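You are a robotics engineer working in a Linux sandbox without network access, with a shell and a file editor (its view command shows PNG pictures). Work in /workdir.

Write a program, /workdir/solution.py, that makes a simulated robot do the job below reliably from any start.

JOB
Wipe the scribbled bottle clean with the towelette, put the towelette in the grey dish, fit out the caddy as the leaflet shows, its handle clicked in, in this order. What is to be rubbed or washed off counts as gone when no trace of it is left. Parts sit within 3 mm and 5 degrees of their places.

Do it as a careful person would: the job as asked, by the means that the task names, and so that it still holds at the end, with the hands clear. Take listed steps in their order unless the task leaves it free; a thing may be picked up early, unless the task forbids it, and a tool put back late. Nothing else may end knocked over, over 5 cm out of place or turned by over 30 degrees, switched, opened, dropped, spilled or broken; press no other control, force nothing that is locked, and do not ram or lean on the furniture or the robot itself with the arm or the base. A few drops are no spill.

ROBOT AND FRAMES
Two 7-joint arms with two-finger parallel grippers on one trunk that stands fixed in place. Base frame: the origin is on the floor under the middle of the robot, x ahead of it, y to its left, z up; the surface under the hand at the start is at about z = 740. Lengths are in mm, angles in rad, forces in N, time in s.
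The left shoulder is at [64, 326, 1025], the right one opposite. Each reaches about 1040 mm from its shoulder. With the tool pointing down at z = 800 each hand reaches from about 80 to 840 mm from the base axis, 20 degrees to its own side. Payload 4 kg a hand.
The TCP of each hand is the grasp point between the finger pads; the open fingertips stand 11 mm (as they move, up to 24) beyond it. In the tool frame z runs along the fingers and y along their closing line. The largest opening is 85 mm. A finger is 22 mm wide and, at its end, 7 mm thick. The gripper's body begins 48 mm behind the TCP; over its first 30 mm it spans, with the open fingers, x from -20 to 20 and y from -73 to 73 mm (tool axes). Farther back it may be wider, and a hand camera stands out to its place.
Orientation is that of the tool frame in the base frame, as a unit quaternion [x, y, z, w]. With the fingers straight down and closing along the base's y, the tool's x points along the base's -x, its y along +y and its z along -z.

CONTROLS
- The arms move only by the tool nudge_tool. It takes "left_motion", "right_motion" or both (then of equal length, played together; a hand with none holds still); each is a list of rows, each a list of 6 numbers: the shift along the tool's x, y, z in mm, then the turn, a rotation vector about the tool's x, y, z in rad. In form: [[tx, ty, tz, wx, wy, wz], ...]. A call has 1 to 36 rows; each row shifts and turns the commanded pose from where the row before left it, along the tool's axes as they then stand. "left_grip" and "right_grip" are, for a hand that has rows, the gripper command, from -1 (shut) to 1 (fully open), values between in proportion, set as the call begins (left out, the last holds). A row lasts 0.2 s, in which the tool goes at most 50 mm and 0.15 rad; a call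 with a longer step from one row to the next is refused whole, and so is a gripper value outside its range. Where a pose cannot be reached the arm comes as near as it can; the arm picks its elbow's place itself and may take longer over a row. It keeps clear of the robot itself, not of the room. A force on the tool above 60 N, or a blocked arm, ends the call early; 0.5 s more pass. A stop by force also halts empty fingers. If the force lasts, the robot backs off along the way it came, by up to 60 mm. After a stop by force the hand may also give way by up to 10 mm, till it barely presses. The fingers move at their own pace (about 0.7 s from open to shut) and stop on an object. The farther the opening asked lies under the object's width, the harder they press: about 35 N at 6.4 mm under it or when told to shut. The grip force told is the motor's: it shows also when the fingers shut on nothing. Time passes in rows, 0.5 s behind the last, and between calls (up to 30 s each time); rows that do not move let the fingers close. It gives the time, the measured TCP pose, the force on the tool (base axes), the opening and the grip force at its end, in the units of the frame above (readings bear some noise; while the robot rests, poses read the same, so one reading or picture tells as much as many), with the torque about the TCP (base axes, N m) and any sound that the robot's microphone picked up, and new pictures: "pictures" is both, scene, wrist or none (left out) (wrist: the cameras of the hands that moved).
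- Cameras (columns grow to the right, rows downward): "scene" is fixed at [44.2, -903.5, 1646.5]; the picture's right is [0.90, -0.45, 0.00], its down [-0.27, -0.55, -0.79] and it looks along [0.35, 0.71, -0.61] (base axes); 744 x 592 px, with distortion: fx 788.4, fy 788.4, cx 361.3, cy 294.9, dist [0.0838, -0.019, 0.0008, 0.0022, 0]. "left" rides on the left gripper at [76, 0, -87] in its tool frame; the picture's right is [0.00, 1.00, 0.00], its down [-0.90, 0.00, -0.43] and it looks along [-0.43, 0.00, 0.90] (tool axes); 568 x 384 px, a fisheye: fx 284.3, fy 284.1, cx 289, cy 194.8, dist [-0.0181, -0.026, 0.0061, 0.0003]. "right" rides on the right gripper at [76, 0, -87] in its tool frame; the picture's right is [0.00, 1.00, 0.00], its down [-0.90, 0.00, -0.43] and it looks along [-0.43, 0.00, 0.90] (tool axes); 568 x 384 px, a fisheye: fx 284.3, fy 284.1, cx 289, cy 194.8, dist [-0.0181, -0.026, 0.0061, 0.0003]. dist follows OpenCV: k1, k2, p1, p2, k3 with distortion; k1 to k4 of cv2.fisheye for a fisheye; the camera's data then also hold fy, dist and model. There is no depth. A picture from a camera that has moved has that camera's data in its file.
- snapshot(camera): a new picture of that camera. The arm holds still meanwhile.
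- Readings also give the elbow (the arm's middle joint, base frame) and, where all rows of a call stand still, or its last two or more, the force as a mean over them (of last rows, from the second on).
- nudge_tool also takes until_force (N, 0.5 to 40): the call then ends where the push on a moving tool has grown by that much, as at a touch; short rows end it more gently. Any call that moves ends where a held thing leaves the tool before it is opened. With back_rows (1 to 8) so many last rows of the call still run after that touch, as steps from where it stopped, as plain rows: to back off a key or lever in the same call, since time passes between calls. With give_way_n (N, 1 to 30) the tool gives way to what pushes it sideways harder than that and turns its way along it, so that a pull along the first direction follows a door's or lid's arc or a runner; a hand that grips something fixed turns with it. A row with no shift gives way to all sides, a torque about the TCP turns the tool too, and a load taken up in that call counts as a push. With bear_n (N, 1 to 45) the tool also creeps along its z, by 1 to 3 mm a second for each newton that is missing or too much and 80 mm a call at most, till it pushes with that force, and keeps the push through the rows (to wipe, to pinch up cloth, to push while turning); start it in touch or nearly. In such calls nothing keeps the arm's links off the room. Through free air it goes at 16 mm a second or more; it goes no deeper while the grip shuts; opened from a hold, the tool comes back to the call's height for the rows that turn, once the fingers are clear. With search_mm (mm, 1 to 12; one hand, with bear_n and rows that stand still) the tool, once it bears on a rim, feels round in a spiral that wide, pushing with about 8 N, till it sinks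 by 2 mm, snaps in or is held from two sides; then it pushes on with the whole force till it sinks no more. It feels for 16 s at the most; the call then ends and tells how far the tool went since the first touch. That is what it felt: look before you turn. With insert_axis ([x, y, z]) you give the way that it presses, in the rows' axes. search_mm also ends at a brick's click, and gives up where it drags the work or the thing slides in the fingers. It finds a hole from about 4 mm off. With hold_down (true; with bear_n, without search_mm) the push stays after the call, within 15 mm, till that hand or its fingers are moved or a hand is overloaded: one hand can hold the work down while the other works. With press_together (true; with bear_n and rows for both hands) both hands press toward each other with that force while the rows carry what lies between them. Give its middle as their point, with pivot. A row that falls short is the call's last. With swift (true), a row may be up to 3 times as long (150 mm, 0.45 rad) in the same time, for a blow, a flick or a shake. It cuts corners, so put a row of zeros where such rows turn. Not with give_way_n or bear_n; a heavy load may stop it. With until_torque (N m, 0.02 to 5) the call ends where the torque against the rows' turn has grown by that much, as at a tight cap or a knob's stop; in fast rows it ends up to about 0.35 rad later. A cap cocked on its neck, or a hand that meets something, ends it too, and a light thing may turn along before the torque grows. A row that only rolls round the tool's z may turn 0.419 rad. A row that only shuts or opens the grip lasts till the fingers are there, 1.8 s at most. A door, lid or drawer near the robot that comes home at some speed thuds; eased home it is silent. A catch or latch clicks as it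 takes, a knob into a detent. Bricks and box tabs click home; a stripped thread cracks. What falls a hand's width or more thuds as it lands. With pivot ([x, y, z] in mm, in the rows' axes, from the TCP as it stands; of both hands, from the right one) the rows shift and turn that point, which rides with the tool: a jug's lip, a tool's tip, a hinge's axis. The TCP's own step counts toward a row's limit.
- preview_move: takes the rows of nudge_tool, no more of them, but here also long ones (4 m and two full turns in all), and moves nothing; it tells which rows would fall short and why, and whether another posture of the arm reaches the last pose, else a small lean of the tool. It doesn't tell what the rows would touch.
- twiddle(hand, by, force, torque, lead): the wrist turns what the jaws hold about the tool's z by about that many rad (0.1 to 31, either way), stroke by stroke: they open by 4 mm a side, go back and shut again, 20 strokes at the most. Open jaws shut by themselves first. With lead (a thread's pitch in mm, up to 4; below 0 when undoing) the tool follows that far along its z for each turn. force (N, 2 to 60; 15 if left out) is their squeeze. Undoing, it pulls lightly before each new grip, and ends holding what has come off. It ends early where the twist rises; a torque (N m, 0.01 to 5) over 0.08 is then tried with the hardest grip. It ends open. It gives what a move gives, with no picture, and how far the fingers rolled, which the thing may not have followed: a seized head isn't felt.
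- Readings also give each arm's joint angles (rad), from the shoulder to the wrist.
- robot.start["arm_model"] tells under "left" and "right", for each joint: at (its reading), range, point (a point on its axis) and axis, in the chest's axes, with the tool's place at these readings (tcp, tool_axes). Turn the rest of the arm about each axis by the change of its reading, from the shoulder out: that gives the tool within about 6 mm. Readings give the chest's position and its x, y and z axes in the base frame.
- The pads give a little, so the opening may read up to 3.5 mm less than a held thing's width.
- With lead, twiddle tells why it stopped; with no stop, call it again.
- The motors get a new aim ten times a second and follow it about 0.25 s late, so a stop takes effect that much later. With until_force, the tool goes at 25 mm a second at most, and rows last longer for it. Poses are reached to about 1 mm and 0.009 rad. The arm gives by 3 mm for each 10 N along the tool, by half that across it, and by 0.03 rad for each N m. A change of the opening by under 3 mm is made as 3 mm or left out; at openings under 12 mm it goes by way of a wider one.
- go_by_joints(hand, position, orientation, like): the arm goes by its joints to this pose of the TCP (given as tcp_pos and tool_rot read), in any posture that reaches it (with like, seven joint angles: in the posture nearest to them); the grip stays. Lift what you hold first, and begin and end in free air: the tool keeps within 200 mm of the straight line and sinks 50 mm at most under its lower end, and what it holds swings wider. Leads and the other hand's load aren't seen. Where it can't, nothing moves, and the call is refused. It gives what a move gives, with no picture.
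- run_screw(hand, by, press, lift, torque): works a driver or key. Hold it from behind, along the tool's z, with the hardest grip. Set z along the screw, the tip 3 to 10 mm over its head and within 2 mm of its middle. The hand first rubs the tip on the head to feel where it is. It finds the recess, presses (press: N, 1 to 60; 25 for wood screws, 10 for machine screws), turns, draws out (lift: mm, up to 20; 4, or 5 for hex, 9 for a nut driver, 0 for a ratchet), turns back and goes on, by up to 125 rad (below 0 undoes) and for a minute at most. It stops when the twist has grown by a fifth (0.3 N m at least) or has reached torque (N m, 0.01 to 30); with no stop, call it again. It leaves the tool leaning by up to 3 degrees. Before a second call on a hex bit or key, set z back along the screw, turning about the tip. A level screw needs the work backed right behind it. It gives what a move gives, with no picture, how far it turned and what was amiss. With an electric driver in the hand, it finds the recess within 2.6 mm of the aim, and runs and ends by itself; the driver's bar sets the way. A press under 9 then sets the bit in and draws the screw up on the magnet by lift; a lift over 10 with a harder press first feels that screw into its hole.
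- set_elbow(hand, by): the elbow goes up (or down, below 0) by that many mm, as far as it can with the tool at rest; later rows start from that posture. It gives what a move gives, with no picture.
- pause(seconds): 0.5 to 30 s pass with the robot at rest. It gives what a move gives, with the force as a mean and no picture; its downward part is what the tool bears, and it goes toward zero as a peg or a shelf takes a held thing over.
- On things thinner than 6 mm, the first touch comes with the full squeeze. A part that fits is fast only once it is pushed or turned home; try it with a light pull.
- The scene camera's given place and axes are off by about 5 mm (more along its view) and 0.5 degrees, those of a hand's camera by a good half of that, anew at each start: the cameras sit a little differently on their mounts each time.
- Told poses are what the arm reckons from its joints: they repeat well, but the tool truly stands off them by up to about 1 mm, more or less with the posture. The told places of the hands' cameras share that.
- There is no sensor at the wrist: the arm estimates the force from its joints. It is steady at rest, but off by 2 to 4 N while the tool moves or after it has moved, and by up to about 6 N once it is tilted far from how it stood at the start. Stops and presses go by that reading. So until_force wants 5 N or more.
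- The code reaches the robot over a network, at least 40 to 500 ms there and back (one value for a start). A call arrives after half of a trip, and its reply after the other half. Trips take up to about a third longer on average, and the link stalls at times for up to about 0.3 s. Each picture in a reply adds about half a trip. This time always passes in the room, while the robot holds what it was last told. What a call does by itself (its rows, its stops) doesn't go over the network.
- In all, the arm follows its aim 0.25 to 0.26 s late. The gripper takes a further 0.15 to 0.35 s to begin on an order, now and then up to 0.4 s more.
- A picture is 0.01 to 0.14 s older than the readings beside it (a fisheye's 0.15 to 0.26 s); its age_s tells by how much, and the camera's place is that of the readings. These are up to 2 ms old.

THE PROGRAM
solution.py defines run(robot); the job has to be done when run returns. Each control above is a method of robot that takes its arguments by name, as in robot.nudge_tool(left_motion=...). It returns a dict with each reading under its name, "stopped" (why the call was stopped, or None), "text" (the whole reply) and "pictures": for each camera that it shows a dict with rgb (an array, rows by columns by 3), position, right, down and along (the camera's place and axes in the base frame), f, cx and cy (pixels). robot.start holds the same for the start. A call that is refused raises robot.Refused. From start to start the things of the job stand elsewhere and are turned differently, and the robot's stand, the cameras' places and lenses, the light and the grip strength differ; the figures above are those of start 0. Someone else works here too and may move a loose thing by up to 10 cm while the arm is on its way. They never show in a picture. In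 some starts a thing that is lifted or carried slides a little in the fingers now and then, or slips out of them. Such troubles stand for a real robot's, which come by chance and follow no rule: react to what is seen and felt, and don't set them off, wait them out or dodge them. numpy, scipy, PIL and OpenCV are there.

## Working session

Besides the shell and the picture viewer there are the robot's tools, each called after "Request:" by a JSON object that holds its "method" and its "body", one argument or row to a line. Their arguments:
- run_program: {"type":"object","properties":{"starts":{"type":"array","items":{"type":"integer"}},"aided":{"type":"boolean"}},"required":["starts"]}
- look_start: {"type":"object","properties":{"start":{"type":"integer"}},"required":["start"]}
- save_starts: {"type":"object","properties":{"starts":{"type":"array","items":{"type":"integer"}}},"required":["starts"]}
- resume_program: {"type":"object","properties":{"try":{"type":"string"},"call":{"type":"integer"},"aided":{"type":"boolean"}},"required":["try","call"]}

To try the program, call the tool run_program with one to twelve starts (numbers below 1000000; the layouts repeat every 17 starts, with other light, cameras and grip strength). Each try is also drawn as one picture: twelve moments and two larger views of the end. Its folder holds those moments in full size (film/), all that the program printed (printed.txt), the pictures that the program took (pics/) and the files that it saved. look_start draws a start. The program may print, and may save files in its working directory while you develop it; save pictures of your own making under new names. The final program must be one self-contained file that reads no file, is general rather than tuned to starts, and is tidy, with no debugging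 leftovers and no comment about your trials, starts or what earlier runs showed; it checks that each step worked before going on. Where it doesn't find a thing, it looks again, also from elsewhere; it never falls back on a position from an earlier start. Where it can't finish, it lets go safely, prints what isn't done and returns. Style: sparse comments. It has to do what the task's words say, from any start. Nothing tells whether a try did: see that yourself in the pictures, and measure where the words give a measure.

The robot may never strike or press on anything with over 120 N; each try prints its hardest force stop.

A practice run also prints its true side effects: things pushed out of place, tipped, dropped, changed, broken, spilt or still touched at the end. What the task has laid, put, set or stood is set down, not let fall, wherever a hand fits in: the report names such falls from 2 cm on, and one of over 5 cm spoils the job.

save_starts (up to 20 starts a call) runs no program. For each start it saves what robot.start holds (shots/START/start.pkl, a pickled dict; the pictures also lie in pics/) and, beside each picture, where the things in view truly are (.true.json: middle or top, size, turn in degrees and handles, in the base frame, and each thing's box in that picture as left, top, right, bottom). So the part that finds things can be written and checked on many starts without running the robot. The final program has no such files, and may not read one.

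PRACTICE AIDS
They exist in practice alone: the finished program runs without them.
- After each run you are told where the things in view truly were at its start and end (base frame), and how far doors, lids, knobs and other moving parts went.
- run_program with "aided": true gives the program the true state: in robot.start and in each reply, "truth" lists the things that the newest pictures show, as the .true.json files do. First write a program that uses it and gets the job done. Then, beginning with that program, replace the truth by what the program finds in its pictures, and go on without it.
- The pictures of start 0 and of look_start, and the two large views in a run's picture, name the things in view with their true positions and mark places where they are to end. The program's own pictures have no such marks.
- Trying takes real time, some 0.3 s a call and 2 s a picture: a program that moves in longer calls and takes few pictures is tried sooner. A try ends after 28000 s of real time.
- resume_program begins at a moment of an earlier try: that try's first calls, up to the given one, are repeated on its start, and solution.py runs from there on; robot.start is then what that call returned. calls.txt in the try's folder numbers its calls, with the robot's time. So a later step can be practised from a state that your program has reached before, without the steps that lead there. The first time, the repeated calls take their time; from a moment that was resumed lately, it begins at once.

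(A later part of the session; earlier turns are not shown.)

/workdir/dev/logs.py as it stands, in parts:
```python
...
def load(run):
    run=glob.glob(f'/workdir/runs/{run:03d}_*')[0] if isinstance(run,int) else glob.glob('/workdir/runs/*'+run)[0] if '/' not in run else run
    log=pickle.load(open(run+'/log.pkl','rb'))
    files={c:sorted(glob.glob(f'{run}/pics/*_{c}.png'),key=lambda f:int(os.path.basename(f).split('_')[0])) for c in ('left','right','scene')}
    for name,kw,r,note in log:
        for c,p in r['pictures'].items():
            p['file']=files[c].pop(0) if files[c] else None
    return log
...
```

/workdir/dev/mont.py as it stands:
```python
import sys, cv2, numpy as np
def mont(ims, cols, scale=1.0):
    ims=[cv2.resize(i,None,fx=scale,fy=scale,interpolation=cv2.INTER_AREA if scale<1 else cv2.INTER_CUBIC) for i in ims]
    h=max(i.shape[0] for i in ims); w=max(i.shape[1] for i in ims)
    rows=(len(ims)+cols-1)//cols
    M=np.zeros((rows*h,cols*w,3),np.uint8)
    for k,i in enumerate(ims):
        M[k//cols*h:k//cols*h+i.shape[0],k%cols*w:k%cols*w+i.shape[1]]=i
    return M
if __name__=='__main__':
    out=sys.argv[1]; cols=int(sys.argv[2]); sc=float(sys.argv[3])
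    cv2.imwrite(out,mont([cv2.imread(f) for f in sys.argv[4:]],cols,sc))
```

```bash
cd /workdir/dev; cat src/40_cell.py
```

```text
# ---------------------------------------------------------------- looking

SURVEY = {'right': ((480, -300, -90), (600, -90, -90), (620, -350, 90), (480, -110, 90)),
          'left': ((560, 330, 90), (590, 90, 90), (460, 230, -90), (580, 480, -90))}


def aimed(eye, target, up):
    """The tool pose whose camera, at eye, shows the target above the fingers."""
    way = unit(target - eye)
    return frame(eye, unit(up - way * (up @ way)), way) @ turn(0, 0.26, 0) @ shift(-MOUNT[:3, 3])


class Cell(Scene):
    """The robot in the scene: it takes pictures and keeps track of where things are."""

    def __init__(self, robot):
        super().__init__()
        self.robot, self.reply = robot, dict(robot.start)
        self.hands = self.left, self.right = Hand(self, 'left'), Hand(self, 'right')
        self.cameras = {hand.side: Camera(robot.start['pictures'][hand.side]) for hand in self.hands}
        self.bundle = make_bundle()
        self.walls = [block((-300, 110), (-280, 280), (0, 1110))]
        self.waiting = list(self.slots)
        self.fitted = []
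        self.places = {}
        self.sounds = []
        self.stuck = None

    def call(self, name, **arguments):
        try:
            reply = getattr(self.robot, name)(**arguments)
        except self.robot.Refused as refusal:
            raise Trouble(f'{name} was refused: {refusal}')
        self.reply.update(reply)
        self.sounds += [line for line in reply['text'].splitlines() if line.startswith('heard')]
        return reply

    def holder(self, thing):
        return next((hand for hand in self.hands if hand.load is thing), None)

    def distance(self, points, radii, ignore=(), floor=TABLE - 1.5):
        """The free distance round each ball."""
        free = points[:, 2] - floor
        for wall in self.walls:
            free = np.minimum(free, box_distance(points, wall))
        for thing in self.things:
            if thing.pose is not None and thing not in ignore:
                local = carry(inverse(thing.pose), points)
                near = (np.abs(local - thing.middle) - thing.half).max(1) < radii + 80
                if near.any():
                    free[near] = np.minimum(free[near], thing.distance(local[near]))
        return free - radii

    def look(self, hand):
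        """Takes a picture, and doubts every thing that it does not show in its place."""
        hand.send([hand.aim], pictures='wrist')
        balls = [h.balls(h.load is self.bundle) for h in self.hands]
        view = self.add_view(self.cameras[hand.side], self.reply['pictures'][hand.side], hand.reading('tcp_pos'),
                             (np.vstack([b[0] for b in balls]), np.concatenate([b[1] for b in balls])))
        for h in self.hands:
            if h.load not in (None, self.bundle):
                pose = h.at @ inverse(h.grasp)
                distance, angle = gap(pose, h.load.pose)
                h.load.moved(pose, view.number if distance > 0.5 or angle > 0.004 else h.load.since, IN_HAND)
        for thing in self.things:
            if thing.pose is None or thing.doubted or thing in (self.stand, self.leaflet) or self.holder(thing):
                continue
            if thing in self.dividers and thing in self.fitted:
                continue
            bare = self.sights(thing, [view])[0].bareness(thing.pose)
            if bare > (0.25 if thing in (self.caddy, self.dish) else 0.5) + 0.25 * thing.vouched:
                self.doubt(thing, view.number)
        return view

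    def doubt(self, thing, since):
        thing.doubted, thing.since, thing.front_known = True, since, False

    def views_of(self, thing, most=8):
        return [view for view in self.views if view.number >= thing.since][-most:]

    def hidden(self, eye, points, ignore=()):
        """The share of the points that something hides from the eye."""
        lengths = np.linalg.norm(points - eye, axis=1)
        rays, hit = (points - eye) / lengths[:, None], np.zeros(len(points), bool)
        for thing in self.things:
            if thing.pose is not None and thing not in ignore:
                hit |= box_hits(carry(inverse(thing.pose), eye), rays @ thing.pose[:3, :3], thing.boxes) < lengths - 6
        for hand in self.hands:
            if hand.busy:
                middles, radii = hand.balls(False)
                along = np.clip(rays @ (middles - eye).T, 0, lengths[:, None])
                hit |= (np.linalg.norm(eye + along[..., None] * rays[:, None] - middles, axis=-1) < radii).any(1)
        return hit.mean()

    def peek(self, points, reach=260, heights=(1.45, 1.15, 0.85), toward=None, unlike=(), ignore=()):
        """Brings a free camera to where it sees the points, if possible from a new side, and takes a picture."""
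        points = np.atleast_2d(points)
        target, options = points.mean(0), []
        for height in heights:
            for side in np.arange(-math.pi, math.pi, math.pi / 8):
                way = math.cos(height) * heading(side + (toward or 0)) + math.sin(height) * UP
                eye = target + reach * way
                cost = 5 * self.hidden(eye, points, ignore) + (0 if toward is None else 2.5 * abs(side))
                cost += sum(6 * max(way @ unit(view.eye - target) - 0.6, 0) for view in unlike)
                poses = np.array([aimed(eye, target, heading(a)) for a in np.arange(8) * math.pi / 4])
                for hand in self.hands:
                    if not hand.busy and hand.load in (None, self.bundle):
                        effort = np.linalg.norm(eye - hand.aim[:3, 3]) / 600 + (hand.load is not None)
                        rolls = posture(hand.shoulder, np.array([hand.aim, *poses]))[4]
                        spins = np.abs(rolls[1:] - rolls[0])
                        options += [(cost + effort + 0.25 * spin + 3 * max(0.3 - slack, 0), hand, T)
                                    for T, spin, slack in zip(poses, spins, hand.slack(poses)) if slack > 0.04]
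        tries = 0
        for _, hand, T in sorted(options, key=lambda option: option[0]):
            apart = 5.0 if hand.other.busy else None
            if hand.room(T[None], FULL_OPENING, hand.load, hand.grasp, apart=apart)[0] < 22:
                continue
            if not hand.other.busy and np.linalg.norm(hand.other.at[:2, 3] - target[:2]) < 250:
                hand.other.park()
            try:
                hand.travel(T, None if hand.load else FULL_OPENING)
            except NoWay:
                tries += 1
                if tries == 4:
                    break
            else:
                return self.look(hand)
        raise NoWay('no camera gets a view of the place')

    def tour(self):
        """Pictures of the whole table from above."""
        views = []
        for hand in (self.right, self.left):
            if hand.busy or hand.load not in (None, self.bundle):
                continue
            if not hand.other.busy:
                hand.other.park()
            for x, y, yaw in SURVEY[hand.side]:
                try:
                    hand.travel(hanging((x, y, 1085), math.radians(yaw)), None if hand.load else FULL_OPENING)
                except NoWay:
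                    continue
                views.append(self.look(hand))
        return views

    def survey(self):
        """Finds everything and corrects the mounts of both cameras on the way."""
        self.left.reset(self.left.rest)
        x, y, yaw = SURVEY['right'][0]
        self.right.reset(hanging((x, y, 1085), math.radians(yaw)))
        views = self.tour()
        self.find_table(views)
        shares = {}
        for thing in (self.caddy, self.leaflet, self.dish, self.towelette, self.stand, *self.bottles, self.leaflet):
            if thing is self.leaflet:
                thing.pose = self.find_leaflet(views)
            elif thing is self.stand:
                pose, shares[thing] = self.find_kit(views, self.waiting)
                self.set_stand(pose, 0)
            else:
                thing.pose, shares[thing] = self.search(thing, views)
        sure = [thing for thing in (self.caddy, self.dish, *self.bottles, *self.slots)
                if shares[self.stand if thing in self.slots else thing] > 0.25]
        fits = [(self.sights(thing, views), thing.pose, thing.pivot, thing.play) for thing in sure]
        for thing, pose in zip(sure, self.adjust(fits, (6, 4, 3, 2, 2), list(self.cameras.values()))):
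            thing.pose = pose
        for thing, share in shares.items():
            if share <= 0.25:
                self.doubt(self.handle if thing is self.stand else thing, 0)
        self.clear_doubts()
        self.fence()

    def fence(self):
        """What lies beyond the things of the job has not been looked at, so the hands keep out of it."""
        corners = np.vstack([carry(thing.pose, thing.balls[:, :3]) for thing in self.things])
        far, left, right = corners[:, 0].max(), corners[:, 1].max() + 90, min(corners[:, 1].min(), -420) - 110
        self.walls += [block((0, 1500), (left, 1500), (0, 870)), block((0, 1500), (-1500, right), (0, 870)),
                       block((far + 20, 2000), (-1500, 1500), (0, 2000))]

    def set_stand(self, pose, since):
        if pose is not None:
            self.stand.moved(pose, since, STANDING)
            for thing in self.waiting:
                thing.moved(pose @ self.slots[thing], since, IN_SLOT)

    def set_caddy(self, pose, since):
        """What is in the caddy goes with it."""
        for thing in self.fitted:
            thing.pose = pose @ inverse(self.caddy.pose) @ thing.pose
            thing.since = max(thing.since, since)
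        self.caddy.moved(pose, since, STANDING)

    def track(self, thing, most=8, fresh=1):
        """Refines a thing's pose on the pictures since it last moved; the fresh ones must show it there."""
        view = self.views[-fresh]
        newest = self.sights(thing, self.views[-fresh:])
        if not thing.doubted:
            pose = self.adjust([(newest, thing.pose, thing.pivot, thing.freedom)], (9, 5, 3, 2))[0]
            if not self.borne_out(newest, pose):
                if thing.vouched:
                    thing.vouched = False
                    return
                self.doubt(thing, view.number)
        if thing.doubted:
            raise Trouble(f'the {thing.name} is not where it was')
        views = self.views_of(thing, most)
        if len(views) > fresh:
            joint = self.adjust([(self.sights(thing, views), thing.pose, thing.pivot, thing.freedom)], (4, 3, 2))[0]
            shares = [self.outline_share(newest, T) or 0 for T in (pose, joint)]
            if shares[0] - shares[1] > 0.25 and np.linalg.norm(carry(pose, thing.middle) - thing.centre) > 2.5:
                thing.since = view.number
            else:
                pose = joint
        if thing is self.caddy:
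            self.set_caddy(pose, thing.since)
        thing.pose = pose

    def hangs_still(self, hand):
        """Whether the hand's own picture shows both ends of its load where they were."""
        thing = hand.load
        points, ways, off, weight = self.sights(thing, self.views[-1:])[0].measure(thing.pose, 5)
        ends = np.abs(unit(ways) @ hand.at[:3, 1]) < 0.6
        far = np.linalg.norm(points - hand.at[:3, 3], axis=1) > 50
        hits = (weight > 0) & (np.abs(off) < 3.5)
        return all(hits[ends & part].mean() > 0.45 for part in (far, ~far) if (ends & part).sum() > 3) and hits.any()

    def side_view(self, hand):
        """The other hand's camera looks at the load from beside the fingers, if it can."""
        thing, busy = hand.load, hand.busy
        way = hand.at[:3, 1] * np.sign(hand.at[:2, 1] @ (hand.other.rest - hand.at)[:2, 3])
        points = carry(thing.pose, thing.middle * np.array([(1, 1, 0.1), (1, 1, 0.6), (1, 1, 1.1)]))
        hand.busy = True
        with contextlib.suppress(NoWay):
            self.peek(points, 210, (0.25, 0.5, 0.8), math.atan2(way[1], way[0]), ignore=(thing,))
            hand.other.park()
        hand.busy = busy

    def check_grasp(self, hand, wary=False):
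        """Measures how the load sits in the fingers; it may have slid down or tipped about the pads."""
        thing, tool = hand.load, hand.at
        if thing in self.bottles and not wary and self.hangs_still(hand):
            return
        if thing in self.bottles:
            self.side_view(hand)
        sights = self.sights(thing, self.views_of(thing, 4))
        pads = tool @ shift(0, 0, tip_reach(hand.opening) - 14) @ turn(0, math.atan2(-tool[2, 0], -tool[2, 2]), 0)
        steps = np.array([(0, 0, slide, 0, tip, 0) for tip in np.arange(-12, 13) * 0.04
                          for slide in np.arange(-10, 52, 2.0)])
        poses = pads @ twist(steps) @ inverse(pads) @ thing.pose
        pixels = self.agreement(sights, thing.pose)[1]
        scores = self.score(sights, poses) / max(pixels, 1) - np.abs(steps) @ (0, 0, 0.002, 0, 0.3, 0)
        starts = thing.pose, poses[np.where(steps[:, 4] == 0, scores, -np.inf).argmax()], poses[scores.argmax()]
        play = SWINGING if thing in self.bottles and len(sights) == 1 else IN_HAND
        fits = [self.adjust([(sights, pose, pads, play)], (6, 4, 3, 2))[0] for pose in starts]
        merits = [(self.outline_share(sights, pose) or 0) + self.agreement(sights, pose)[0] / 2 for pose in fits]
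        pose = fits[np.argmax(np.add(merits, (0.08, 0.03, 0)))]
        hand.astray = pixels > 300 and not self.borne_out(sights, pose, 0.25)
        if hand.astray:
            raise Trouble(f'the {thing.name} hangs awry in the fingers')
        change = inverse(pads) @ pose @ inverse(thing.pose) @ pads
        fine = thing in self.dividers or thing is self.handle and len({sight.view.camera for sight in sights}) > 1
        if not fine and np.linalg.norm(rotvec(change)) < 0.04 and abs(change[0, 3]) < 2.5:
            pose = shift(pads[:3, 2] * change[2, 3]) @ thing.pose
        thing.pose, hand.grasp = pose, inverse(pose) @ tool

    def clear_doubts(self):
        for _ in range(3):
            for thing in self.things:
                if thing.doubted:
                    self.locate(thing)

    def locate(self, thing):
        """Finds a thing that has fallen or was moved, looking from more and more places."""
        last, thing.pose = thing.pose, None
        target = np.array([560.0, 0, TABLE + 30]) if last is None else carry(last, thing.middle)
        around = None if last is None else target.copy()
        try:
            for attempt in range(9):
                if attempt == 4:
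                    views, around = self.tour(), None
                else:
                    target[2] = min(target[2], TABLE + 50)
                    cloud = target + np.array([(0, 0, 0), (50, 0, 0), (-50, 0, 0), (0, 50, 0), (0, -50, 0)])
                    self.peek(cloud, 310, unlike=self.views_of(thing, 2), ignore=(thing,))
                    views = self.views_of(thing, 3 + attempt // 2)
                if len(views) < 2:
                    continue
                pose, play, sure = self.hunt(thing, views, around, last)
                if sure:
                    break
                if pose is not None:
                    target = carry(pose, thing.middle)
            else:
                raise GiveUp(f'the {thing.name} cannot be found')
        finally:
            thing.pose = last
        self.found(thing, pose, play, views[0].number)
        thing.vouched = last is not None and np.linalg.norm(thing.centre - carry(last, thing.middle)) < 4

    def hunt(self, thing, views, around, last):
        """The likeliest pose of a thing, the play that this pose has, and whether the pictures bear it out."""
        sights, guesses = self.sights(thing, views), []
        radius = np.inf if around is None else 330
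        if thing in self.waiting:
            stand = self.find_kit(views, self.waiting)[0]
            guesses += [] if stand is None else [(stand @ self.slots[thing], IN_SLOT, 1.1)]
        elif last is not None and thing.play is not IN_HAND:
            guesses.append((last, thing.play, 1.15))
        if thing in self.places and self.caddy.pose is not None:
            guesses += [(self.caddy.pose @ place, IN_CADDY, 1.15) for place in self.places[thing][:2]]
        guesses.append((self.search(thing, views, around, radius, thing.rests)[0], STANDING, 1.1))
        if thing.grasps:
            guesses.append((self.tumbled(sights, around, radius, last), LOOSE, 1.0))
        best = -np.inf, None, None
        for pose, play, favour in guesses:
            if pose is not None:
                if thing in self.bottles and tilt_of(pose) < 0.22 and pose[2, 3] < TABLE + 22:
                    middle = carry(pose, thing.middle)
                    floor = TABLE + CADDY_FLOOR * self.within_caddy(middle)
                    pose, play = upright(*middle[:2], floor, yaw_of(pose)), STANDING
                thing.pose = pose
                pose = self.adjust([(sights, pose, thing.pivot, play)], (5, 3, 2))[0]
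                thing.pose = None
                best = max(best, (favour * self.score(sights, pose[None])[0], pose, play), key=lambda b: b[0])
        _, pose, play = best
        if pose is None:
            return None, None, False
        seen = [self.agreement([sight], pose) for sight in sights]
        seen = [share for share, pixels in seen if pixels > 200]
        if thing is self.towelette:
            return pose, play, len(seen) > 1 and self.cloth_heap(pose, views) is not None
        fits = len(seen) > 1 and min(seen) > -0.2 and np.mean(seen) > 0.1
        return pose, play, fits and (self.outline_share(sights, pose) or 0) > 0.35

    def within_caddy(self, points):
        return (np.abs(carry(inverse(self.caddy.pose), points)[..., :2]) < (115, 71)).all(-1)

    def found(self, thing, pose, play, since):
        if thing is self.caddy:
            self.set_caddy(pose, since)
        elif play is IN_SLOT:
            self.set_stand(upright(*carry(pose, -self.slots[thing][:3, 3])[:2], TABLE, yaw_of(pose)), since)
        for group in (self.fitted, self.waiting):
            if thing in group and play is not IN_SLOT:
                group.remove(thing)
        thing.moved(pose, since, play)
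```

```bash
cd /workdir/dev; sed -n 105,142p ../runs/018_start100/out.txt | cut -c1-200; ls ../runs/018_start100 ../runs/018_start100/film; cat src/22_grasps.py
```

```text
 [201] close_on left <seat c0.0 w29> -> 29.4 44.0 [0.3 -0.5 1.2]
[203] seat left
 [205] track caddy -> [571 89 775] y-82 t0 ERR [0.8 0.5 -0 ] -0.3 t0
 [205] check_grasp left -> [616 17 919] y-82 t0 ERR [0.2 0.9 0.1] 0.5 t0 slid [0 0 0] [0 0 0]
 [207] lower left -> 0.51
 [211] track caddy -> [571 89 775] y-82 t0 ERR [0.7 0.6 -0 ] -0.3 t0
 [215] track caddy -> [570 88 775] y-82 t0 ERR [0.5 -0.1 -0.1] -0.3 t0
 [215] track bath foam -> [616 17 807] y-83 t0 ERR [0.4 -0 -0.3] -0.2 t0 misfit 0.8 1.0
[211] inspect bath foam -> True
[215] plan hand cream -> (goal left <seat c0.0 w14> [525 159 744] None)
[215] take left hand cream <seat c0.0 w14>
 [217] track hand cream -> [365 -167 800] y72 t0 ERR [0.3 -0.1 0.2] 0.8 t0
 [221] close_gently left <seat c0.0 w14> -> 13.1 24.9 [0.9 -0.8 1.4]
[224] seat left
Trying again: the left hand was stopped: stopped in row 32 (left hand): the held thing left the tool; the commanded pose is now the measured one
[225] recover 
 [226] doubt hand cream ->
[226] locate hand cream
 [230] doubt dish ->
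 [230] hunt hand cream -> [425 195 756] True
= -> [454 247 756] y-28 t90 ERR [2.6 3.4 3.5] -1.4 t99
[230] locate dish
 [232] hunt dish -> [416 405 740] False
 [234] hunt dish -> [416 404 740] True
= -> [416 404 751] y97 t0 ERR [0.3 -0.7 -0.2] -0.4 t0
[234] plan hand cream -> (rest left <carry c2.0 w41> [520 -300 740] None)
[234] take left hand cream <carry c2.0 w41>
 [236] track hand cream -> [452 248 757] y-26 t90 ERR [1.1 3.5 3.5] 0.7 t99
 [238] close_gently left <carry c2.0 w41> -> 36.5 19.8 [0.3 -1.3 0.6]
[245] set_down left
  [248] side_view left
 [248] check_grasp left -> [520 -301 839] y180 t9 ERR [0.3 2.6 -0.9] 5.8 t9 slid [-1.8 -0.7 2.4] [-0.2 -8.7 0.1]
  [253] side_view left
 [253] check_grasp left -> [520 -301 845] y179 t3 ERR [1.2 1.2 1.2] 4.9 t1 slid [-0.5 -1.3 3.5] [-1.6 -6.8 -1.5]
Trying again: the hand cream sits badly in the fingers
[256] recover 
[257] plan hand cream -> (rest left <carry c2.0 w41> [500 260 740] None)
[257] set_down left
../runs/018_start100:
calls.txt
film
film.png
log.pkl
out.txt
pics
printed.txt
snaps.pkl
solution.py

../runs/018_start100/film:
00_0s.png
01_40s.png
02_82s.png
03_104s.png
04_143s.png
05_185s.png
06_231s.png
07_288s.png
08_362s.png
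09_432s.png
10_532s.png
11_636s.png


# ---------------------------------------------------------------- grasps

SEAT, CARRY, WIPE = 'seat', 'carry', 'wipe'


class Grasp:
    """A tool pose in a thing's frame, with the thing's width between the pads and the job that it is fit for."""

    def __init__(self, thing, pose, cost, role=SEAT, spare=14.0):
        self.pose, self.cost, self.role = pose, cost, role
        cloud = carry(inverse(pose), np.vstack([thing.edge_points + s * thing.edge_runs for s in (-0.3, 0, 0.3)]))
        self.width = 30.0
        for _ in range(2):
            tip = tip_reach(self.width)
            pinched = cloud[(np.abs(cloud[:, 0]) < 11) & (np.abs(cloud[:, 2] - tip + 18.5) < 18.5)]
            self.width = min(2 * np.abs(pinched[:, 1]).max(initial=0), 80.0)
        self.opening = min(self.width + spare, FULL_OPENING)
        swept = cloud[(np.abs(cloud[:, 0]) < 25) & (np.abs(cloud[:, 1]) < self.opening / 2 + 15)]
        self.run_in = float(np.clip(tip - swept[:, 2].min(initial=0) + 30, 65, 95))
        self.sound = 2 < self.width < (43 if thing.soft else 78)
        self.failures = 0
        for opening, back in ((self.width, 0), (self.opening, 0), (self.opening, 20), (self.opening, 40)):
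            balls = hand_balls(opening)
            balls = balls[balls[:, 2] < tip - (42 if opening == self.width else -9)]
            gaps = KDTree(cloud).query(balls[:, :3] - (0, 0, back))[0] - balls[:, 3]
            self.sound = self.sound and gaps.min() > 0.5


def from_above(z, spin, pitch, roll=0.0, x=0.0):
    return shift(x, 0, z) @ turn(roll, 0, 0) @ turn(0, 0, spin) @ turn(0, pitch, 0) @ DOWN


def bottle_grasps(thing, height, cap=None):
    """From above or aslant at the given height of the TCP, from the side for a lying bottle, and by the cap."""
    spins = np.arange(0, 2 * math.pi, math.pi / (8 if thing.round else 2))
    pitches = np.array([0, 0.2, -0.2, 0.4, -0.4, 0.6, -0.6, 0.8, -0.8])
    for spin in spins:
        across = 0.0 if thing.round else 0.7 * abs(math.sin(spin))
        for pitch in pitches:
            yield Grasp(thing, from_above(height - 12 * abs(math.sin(pitch)), spin, pitch), across + abs(pitch))
        wide, thick = thing.half[:2] if across > 0.3 else thing.half[1::-1]
        for pitch, share in ((0.8, 1.4), (1.0, 1.4), (1.3, 1.4), (1.57, 1.4), (1.3, 1), (1.57, 1), (1.9, 1), (2.2, 1),
                             (1.2, 1.88), (1.57, 1.84), (1.57, 0.4), (1.9, 0.4)):
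            at_end = abs(share - 1) > 0.5
            beyond = tip_reach(20 if at_end else 2 * wide)
            beyond += (11 * abs(math.cos(pitch)) - min(thick, 20) + 4) / math.sin(pitch)
            for side in (1, -1):
                pose = from_above(share * thing.half[2], spin, side * pitch) @ shift(0, 0, -max(beyond, 0))
                yield Grasp(thing, pose, across + pitch + 2 * at_end, CARRY, 10 if at_end else 14)
    for spin in np.arange(0, 2 * math.pi, math.pi / 6) if cap else ():
        for pitch in pitches:
            z = cap + 25.5 * math.cos(pitch) + 11 * abs(math.sin(pitch))
            yield Grasp(thing, from_above(z, spin, pitch), 0.8 + 1.3 * abs(pitch))


def wiping_grasps(thing):
    """Across the width of the shoulders, with the hand's camera over the front."""
    for lean in (0.26, 0.42, 0.1):
        pose = from_above(98, math.pi / 2, 0, lean)
        yield Grasp(thing, pose, 0.5 + 3 * abs(lean - 0.26), WIPE)


def divider_grasps(thing):
    """By the edges of the tab, by the faces, and across the plate when it lies flat."""
    length = thing.half[0]
    for side in (1, -1):
        for pitch in (0, 0.15, -0.15, 0.3, -0.3, 0.45, -0.45, 0.6, -0.6):
            pose = from_above(59.5, side * math.pi / 2, pitch) @ shift(0, 0, -tip_reach(39))
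            yield Grasp(thing, pose, abs(pitch))
        spin = (1 - side) * math.pi / 2
        for pitch in (0, 0.35, -0.35):
            yield Grasp(thing, from_above(74, spin, pitch), 1 + abs(pitch))
        for x in (length - 20, 20 - length):
            for z, pitch in ((56, 0), (44, math.copysign(0.8, x)), (28, math.copysign(1.57, x)), (0, math.pi)):
                yield Grasp(thing, from_above(z, spin, pitch, x=x), 2, CARRY)
        for x in sorted({0, 56, -56, length - 14, 14 - length}):
            for roll in (math.pi / 2, -math.pi / 2):
                for depth in (1.0, 8.0):
                    pose = from_above(28 if x else 38, spin, 0, x=x)
                    pose = turned_in_place(pose, (roll, 0, 0)) @ shift(0, 0, depth - tip_reach(56 if x else 76))
                    yield Grasp(thing, pose, 1.5 + abs(x) / 200 - depth / 20, CARRY, 10)


def handle_grasps(thing):
    """Round the sleeve from any side, and by the bar next to it."""
    for spin in (0, math.pi):
        for roll in (0, 0.2, -0.2, 0.4, -0.4, 0.6, -0.6):
            for pitch in (0, 0.25, -0.25):
                pose = from_above(130, spin, pitch, roll) @ shift(0, 0, -8)
                yield Grasp(thing, pose, abs(roll) + 1.5 * abs(pitch), spare=18)
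        for roll in (1.0, -1.0, 1.3, -1.3, 1.57, -1.57, 1.9, -1.9):
            for x in (0, 38, -38, 68, -68):
                for depth in (7.5, 15):
                    pose = from_above(130, spin, 0, roll, x) @ shift(0, 0, depth - tip_reach(18))
                    yield Grasp(thing, pose, 1.5 + abs(x) / 100 - depth / 30, CARRY)


def grasps_of(thing):
    tops = {'conditioner bottle': (108, 108.5), 'hair oil': (107, 106.5), 'bath foam': (119,), 'hand cream': (114,),
            'deodorant': (105,), 'talc': (104,)}
    if thing.name in tops:
        grasps = list(bottle_grasps(thing, *tops[thing.name]))
        grasps += wiping_grasps(thing) if thing.name == 'conditioner bottle' else []
    else:
        grasps = handle_grasps(thing) if thing.name == 'handle' else divider_grasps(thing)
    return [grasp for grasp in grasps if grasp.sound]
```

View /workdir/runs/018_start100/film.png

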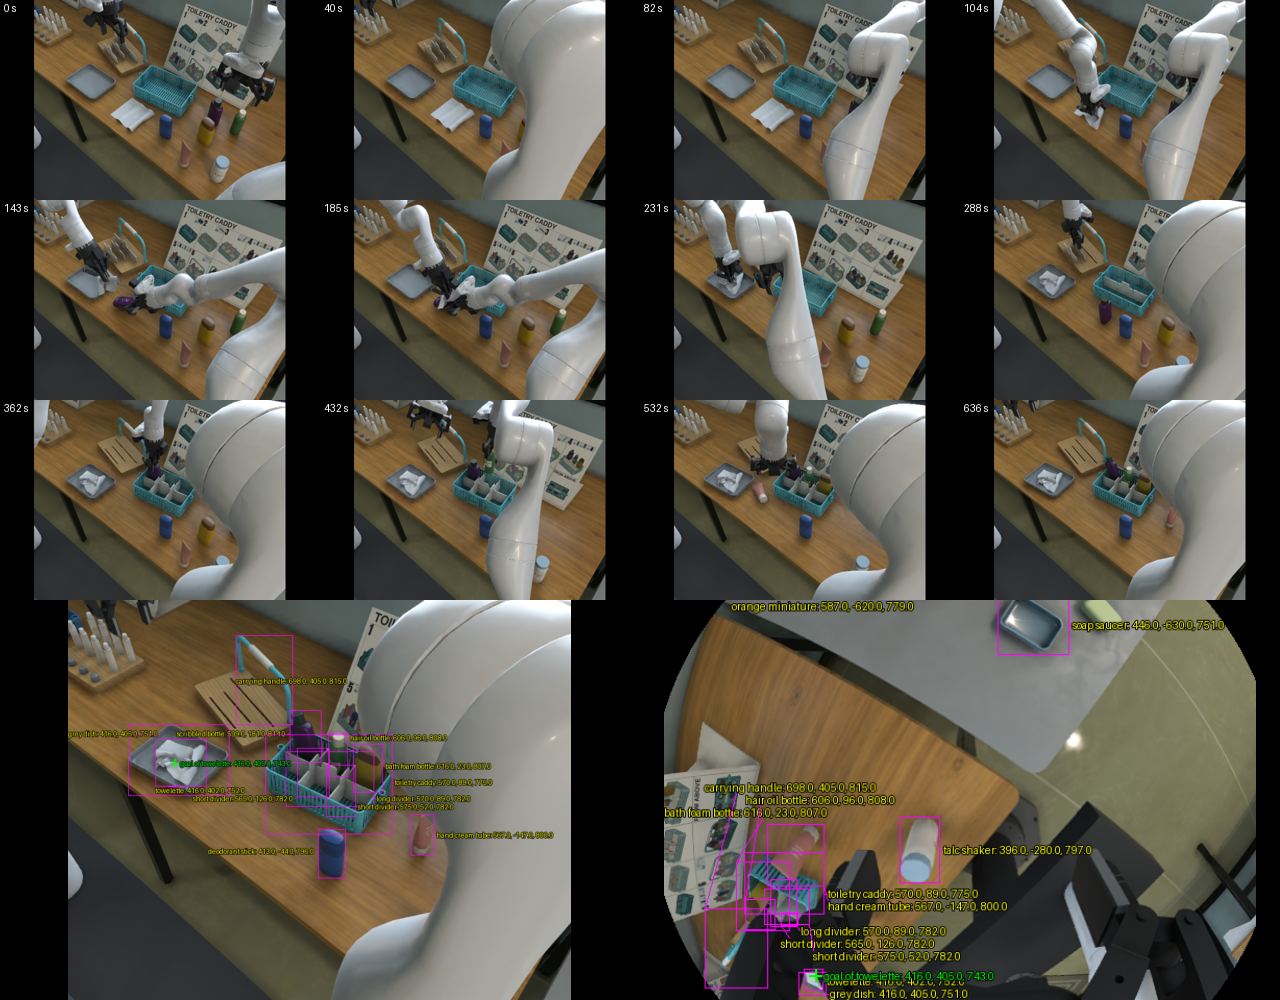

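```bash
cd /workdir/dev; cat > t/tr.py <<'E'
import sys; sys.path.insert(0,'/workdir/dev')
from lab import *
log=load(sys.argv[1]); a,b=int(sys.argv[2]),int(sys.argv[3]); names=sys.argv[4:]
for i in range(a,min(b,len(log))):
    n,kw,r,note=log[i]
    side='left' if 'left_motion' in kw or kw.get('hand')=='left' else 'right'
    rows=len(kw.get(side+'_motion',[]))
    s=f"{i} {n[:5]} {side[0]} r{rows} {np.round(r.get(side+'_tcp_pos',[0]))} o{r.get(side+'_opening')} f{r.get(side+'_finger_force')} F{np.round(r.get(side+'_wrist_force',[0]))} {str(r.get('stopped') or '')[:40]}"
    for t in r.get('truth',[]):
        if any(k in t['name'] for k in names) and 'centre' in t: s+=f" | {t['name'][:6]} {t['centre']} y{t.get('yaw')} t{t.get('tilt',0)}"
    h=[l for l in r['text'].splitlines() if l.startswith('heard')]
    print(s,*h)
E
python3 t/tr.py 018_start100 214 264 scribbled cream dish | cut -c1-260
```

```text
214 nudge l r1 [613.  71. 962.] o84.8 f0.1 F[ 1. -2. -1.]  | scribb [595.0, 169.0, 810.0] y-83.0 t0 | hand c [365.0, -167.0, 800.0] y71.0 t0
215 nudge l r16 [ 364. -169.  919.] o28.2 f0.0 F[ 1. -1.  0.]  | scribb [595.0, 169.0, 810.0] y-83.0 t0 | hand c [365.0, -167.0, 800.0] y71.0 t0
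216 nudge l r1 [ 365. -168.  918.] o28.2 f0.1 F[ 1. -1.  1.]  | scribb [595.0, 169.0, 810.0] y-83.0 t0 | hand c [365.0, -167.0, 800.0] y71.0 t0
217 nudge l r1 [ 366. -168.  918.] o28.2 f0.0 F[ 0. -1. -0.]  | scribb [595.0, 169.0, 810.0] y-83.0 t0 | hand c [365.0, -167.0, 800.0] y71.0 t0
218 nudge l r1 [ 366. -168.  919.] o28.2 f0.1 F[ 1. -1.  0.]  | scribb [595.0, 169.0, 810.0] y-83.0 t0 | hand c [365.0, -167.0, 800.0] y71.0 t0
219 nudge l r1 [ 366. -168.  918.] o28.2 f0.2 F[ 0. -1. -0.]  | scribb [595.0, 169.0, 810.0] y-83.0 t0 | hand c [365.0, -167.0, 800.0] y71.0 t0
220 nudge l r4 [ 365. -168.  853.] o28.2 f0.0 F[ 1. -1.  1.]  | scribb [595.0, 169.0, 810.0] y-83.0 t0 | hand c [365.0, -167.0, 800.0] y71.0 t0
221 nudge l r1 [ 365. -168.  853.] o13.1 f25.1 F[ 1. -1.  1.]  | scribb [595.0, 169.0, 810.0] y-83.0 t0 | hand c [365.0, -167.0, 800.0] y71.0 t0
222 nudge l r3 [ 365. -168.  853.] o13.1 f24.9 F[ 1. -1.  1.]  | scribb [595.0, 169.0, 810.0] y-83.0 t0 | hand c [365.0, -167.0, 800.0] y71.0 t0
223 nudge l r1 [ 365. -168.  867.] o13.1 f25.2 F[ 2. -2. -1.]  | scribb [595.0, 169.0, 810.0] y-83.0 t0 | hand c [365.0, -167.0, 814.0] y71.0 t0
224 nudge l r36 [460. 152. 972.] o6.1 f0.0 F[ 0. -1.  0.] stopped in row 32 (left hand): the held  | scribb [595.0, 169.0, 810.0] y-83.0 t0 | hand c [451.0, 243.0, 755.0] y153.0 t99 | grey d [416.0, 405.0, 751.0] y-83.0 t0 heard: thud
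225 nudge l r4 [460. 152. 972.] o6.1 f0.1 F[-0. -2. -1.]  | scribb [595.0, 169.0, 810.0] y-83.0 t0 | hand c [451.0, 244.0, 753.0] y153.0 t98 | grey d [416.0, 405.0, 751.0] y-83.0 t0
226 nudge l r7 [412.  97. 989.] o85.1 f0.0 F[-0. -1. -1.]  | scribb [595.0, 169.0, 810.0] y-83.0 t0 | hand c [451.0, 244.0, 753.0] y153.0 t99 | grey d [416.0, 405.0, 751.0] y-83.0 t0
227 nudge l r1 [412.  98. 989.] o85.1 f0.0 F[-0. -1. -0.]  | scribb [595.0, 169.0, 810.0] y-83.0 t0 | hand c [451.0, 244.0, 753.0] y153.0 t99 | grey d [416.0, 405.0, 751.0] y-83.0 t0
228 nudge l r12 [518. 242. 974.] o85.1 f0.1 F[ 0. -2.  1.]  | scribb [595.0, 169.0, 810.0] y-83.0 t0 | hand c [451.0, 244.0, 753.0] y153.0 t99 | grey d [416.0, 405.0, 751.0] y-83.0 t0
229 nudge l r1 [518. 242. 974.] o85.1 f0.0 F[-0. -2.  0.]  | scribb [595.0, 169.0, 810.0] y-83.0 t0 | hand c [451.0, 244.0, 753.0] y153.0 t99 | grey d [416.0, 405.0, 751.0] y-83.0 t0
230 nudge l r9 [396. 494. 935.] o85.1 f0.0 F[ 1. -2. -2.]  | scribb [595.0, 169.0, 810.0] y-83.0 t0 | hand c [451.0, 244.0, 753.0] y153.0 t99 | grey d [416.0, 405.0, 751.0] y-83.0 t0
231 nudge l r1 [396. 494. 935.] o85.1 f0.0 F[ 1. -2. -2.]  | scribb [595.0, 169.0, 810.0] y-83.0 t0 | hand c [451.0, 244.0, 753.0] y153.0 t99 | grey d [416.0, 405.0, 751.0] y-83.0 t0
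232 nudge l r20 [328. 258. 876.] o85.1 f0.0 F[-1. -2. -1.]  | scribb [595.0, 169.0, 810.0] y-83.0 t0 | hand c [451.0, 244.0, 753.0] y153.0 t99 | grey d [416.0, 405.0, 751.0] y-83.0 t0
233 nudge l r1 [328. 258. 876.] o85.1 f0.1 F[-1. -2. -1.]  | scribb [595.0, 169.0, 810.0] y-83.0 t0 | hand c [451.0, 244.0, 753.0] y153.0 t99 | grey d [416.0, 405.0, 751.0] y-83.0 t0
234 nudge l r12 [464. 266. 830.] o55.0 f0.1 F[ 1. -1. -1.]  | scribb [595.0, 169.0, 810.0] y-83.0 t0 | hand c [451.0, 244.0, 753.0] y153.0 t99 | grey d [416.0, 405.0, 751.0] y-83.0 t0
235 nudge l r1 [463. 266. 830.] o55.0 f0.0 F[ 1. -1. -1.]  | scribb [595.0, 169.0, 810.0] y-83.0 t0 | hand c [451.0, 244.0, 753.0] y153.0 t99 | grey d [416.0, 405.0, 751.0] y-83.0 t0
236 nudge l r1 [460. 266. 830.] o55.0 f0.0 F[ 1. -2. -1.]  | scribb [595.0, 169.0, 810.0] y-83.0 t0 | hand c [451.0, 244.0, 753.0] y153.0 t99 | grey d [416.0, 405.0, 751.0] y-83.0 t0
237 nudge l r4 [452. 250. 767.] o55.0 f0.1 F[ 0. -1.  1.]  | scribb [595.0, 169.0, 810.0] y-83.0 t0 | hand c [451.0, 244.0, 753.0] y153.0 t99 | grey d [416.0, 405.0, 751.0] y-83.0 t0
238 nudge l r1 [453. 250. 768.] o39.7 f2.6 F[ 0. -2.  0.]  | scribb [595.0, 169.0, 810.0] y-83.0 t0 | hand c [450.0, 245.0, 753.0] y155.0 t98 | grey d [416.0, 405.0, 751.0] y-83.0 t0
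239 nudge l r3 [453. 250. 768.] o39.7 f2.8 F[ 0. -1.  0.]  | scribb [595.0, 169.0, 810.0] y-83.0 t0 | hand c [450.0, 245.0, 753.0] y155.0 t98 | grey d [416.0, 405.0, 751.0] y-83.0 t0
240 nudge l r1 [453. 250. 768.] o37.8 f10.8 F[ 0. -1.  1.]  | scribb [595.0, 169.0, 810.0] y-83.0 t0 | hand c [450.0, 245.0, 753.0] y155.0 t98 | grey d [416.0, 405.0, 751.0] y-83.0 t0
241 nudge l r3 [453. 250. 768.] o37.8 f10.6 F[ 0. -1.  1.]  | scribb [595.0, 169.0, 810.0] y-83.0 t0 | hand c [450.0, 244.0, 753.0] y155.0 t98 | grey d [416.0, 405.0, 751.0] y-83.0 t0
242 nudge l r1 [453. 250. 768.] o36.5 f20.1 F[ 0. -1.  0.]  | scribb [595.0, 169.0, 810.0] y-83.0 t0 | hand c [450.0, 244.0, 753.0] y155.0 t98 | grey d [416.0, 405.0, 751.0] y-83.0 t0
243 nudge l r3 [453. 250. 768.] o36.5 f19.8 F[ 0. -1.  1.]  | scribb [595.0, 169.0, 810.0] y-83.0 t0 | hand c [450.0, 244.0, 753.0] y155.0 t98 | grey d [416.0, 405.0, 751.0] y-83.0 t0
244 nudge l r1 [453. 250. 782.] o36.5 f20.0 F[ 1. -1. -2.]  | scribb [595.0, 169.0, 810.0] y-83.0 t0 | hand c [450.0, 244.0, 767.0] y155.0 t98 | grey d [416.0, 405.0, 751.0] y-83.0 t0
245 nudge l r36 [ 519. -289.  846.] o36.5 f19.1 F[ 1. -3. -2.]  | scribb [595.0, 169.0, 810.0] y-83.0 t0 | hand c [517.0, -303.0, 838.0] y-11.0 t12
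246 nudge l r2 [ 520. -289.  846.] o36.5 f19.7 F[-1. -2. -3.]  | scribb [595.0, 169.0, 810.0] y-83.0 t0 | hand c [520.0, -304.0, 839.0] y-6.0 t9
247 nudge l r1 [ 520. -289.  846.] o36.5 f19.8 F[-1. -1. -3.]  | scribb [595.0, 169.0, 810.0] y-83.0 t0 | hand c [520.0, -304.0, 839.0] y-6.0 t9
248 nudge r r27 [ 471. -349.  914.] o85.1 f0.0 F[-0. -0.  0.]  | scribb [595.0, 169.0, 810.0] y-83.0 t0 | hand c [520.0, -304.0, 840.0] y-6.0 t9
249 nudge r r1 [ 471. -349.  914.] o85.1 f0.1 F[ 0. -0.  0.]  | scribb [595.0, 169.0, 810.0] y-83.0 t0 | hand c [520.0, -304.0, 840.0] y-6.0 t9
250 nudge r r14 [ 431. -460. 1069.] o85.1 f0.1 F[-1. -1. -1.]  | scribb [595.0, 169.0, 810.0] y-83.0 t0 | hand c [520.0, -304.0, 840.0] y-6.0 t9
251 nudge l r3 [ 520. -287.  849.] o36.5 f19.9 F[ 0. -3. -2.]  | scribb [595.0, 169.0, 810.0] y-83.0 t0 | hand c [519.0, -303.0, 844.0] y-6.0 t1
252 nudge l r1 [ 519. -286.  849.] o36.5 f19.5 F[ 0. -4. -2.]  | scribb [595.0, 169.0, 810.0] y-83.0 t0 | hand c [519.0, -302.0, 844.0] y-6.0 t1
253 nudge r r14 [ 471. -349.  914.] o85.1 f0.2 F[0. 0. 1.]  | scribb [595.0, 169.0, 810.0] y-83.0 t0 | hand c [519.0, -302.0, 844.0] y-6.0 t1
254 nudge r r1 [ 472. -348.  915.] o85.1 f0.1 F[0. 0. 1.]  | scribb [595.0, 169.0, 810.0] y-83.0 t0 | hand c [519.0, -302.0, 844.0] y-6.0 t1
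255 nudge r r14 [ 430. -460. 1070.] o85.1 f0.0 F[-0.  0. -1.]  | scribb [595.0, 169.0, 810.0] y-83.0 t0 | hand c [519.0, -302.0, 844.0] y-6.0 t1
256 set_e l r0 [ 519. -286.  849.] o36.5 f19.7 F[ 0. -3. -2.]  | scribb [595.0, 169.0, 810.0] y-83.0 t0 | hand c [519.0, -302.0, 844.0] y-6.0 t1
257 set_e l r0 [ 519. -286.  849.] o36.5 f19.7 F[ 0. -2. -2.]  | scribb [595.0, 169.0, 810.0] y-83.0 t0 | hand c [519.0, -302.0, 844.0] y-6.0 t1
258 nudge l r8 [ 559. -125.  865.] o36.5 f19.5 F[-2. -4. -3.]  | scribb [596.0, 173.0, 811.0] y-85.0 t3 | hand c [559.0, -141.0, 861.0] y-6.0 t1
259 nudge l r7 [ 566. -131.  870.] o36.5 f20.1 F[-0. -2. -2.] stopped in row 3 (left hand): the arm wa | scribb [600.0, 171.0, 811.0] y-84.0 t4 | hand c [566.0, -147.0, 866.0] y-6.0 t2
260 nudge l r1 [ 566. -131.  870.] o54.7 f0.1 F[-1. -2. -2.]  | scribb [601.0, 171.0, 811.0] y-84.0 t5 | hand c [567.0, -147.0, 800.0] y-11.0 t0
261 nudge l r4 [566. -66. 874.] o54.7 f0.1 F[-0. -4. -1.]  | scribb [599.0, 181.0, 814.0] y-89.0 t22 | hand c [567.0, -147.0, 800.0] y-11.0 t0
262 nudge l r15 [ 430.  460. 1069.] o54.7 f0.1 F[ 1. -2.  0.]  | scribb [599.0, 181.0, 814.0] y-89.0 t22 | hand c [567.0, -147.0, 800.0] y-11.0 t0 | grey d [416.0, 405.0, 751.0] y-83.0 t0
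```

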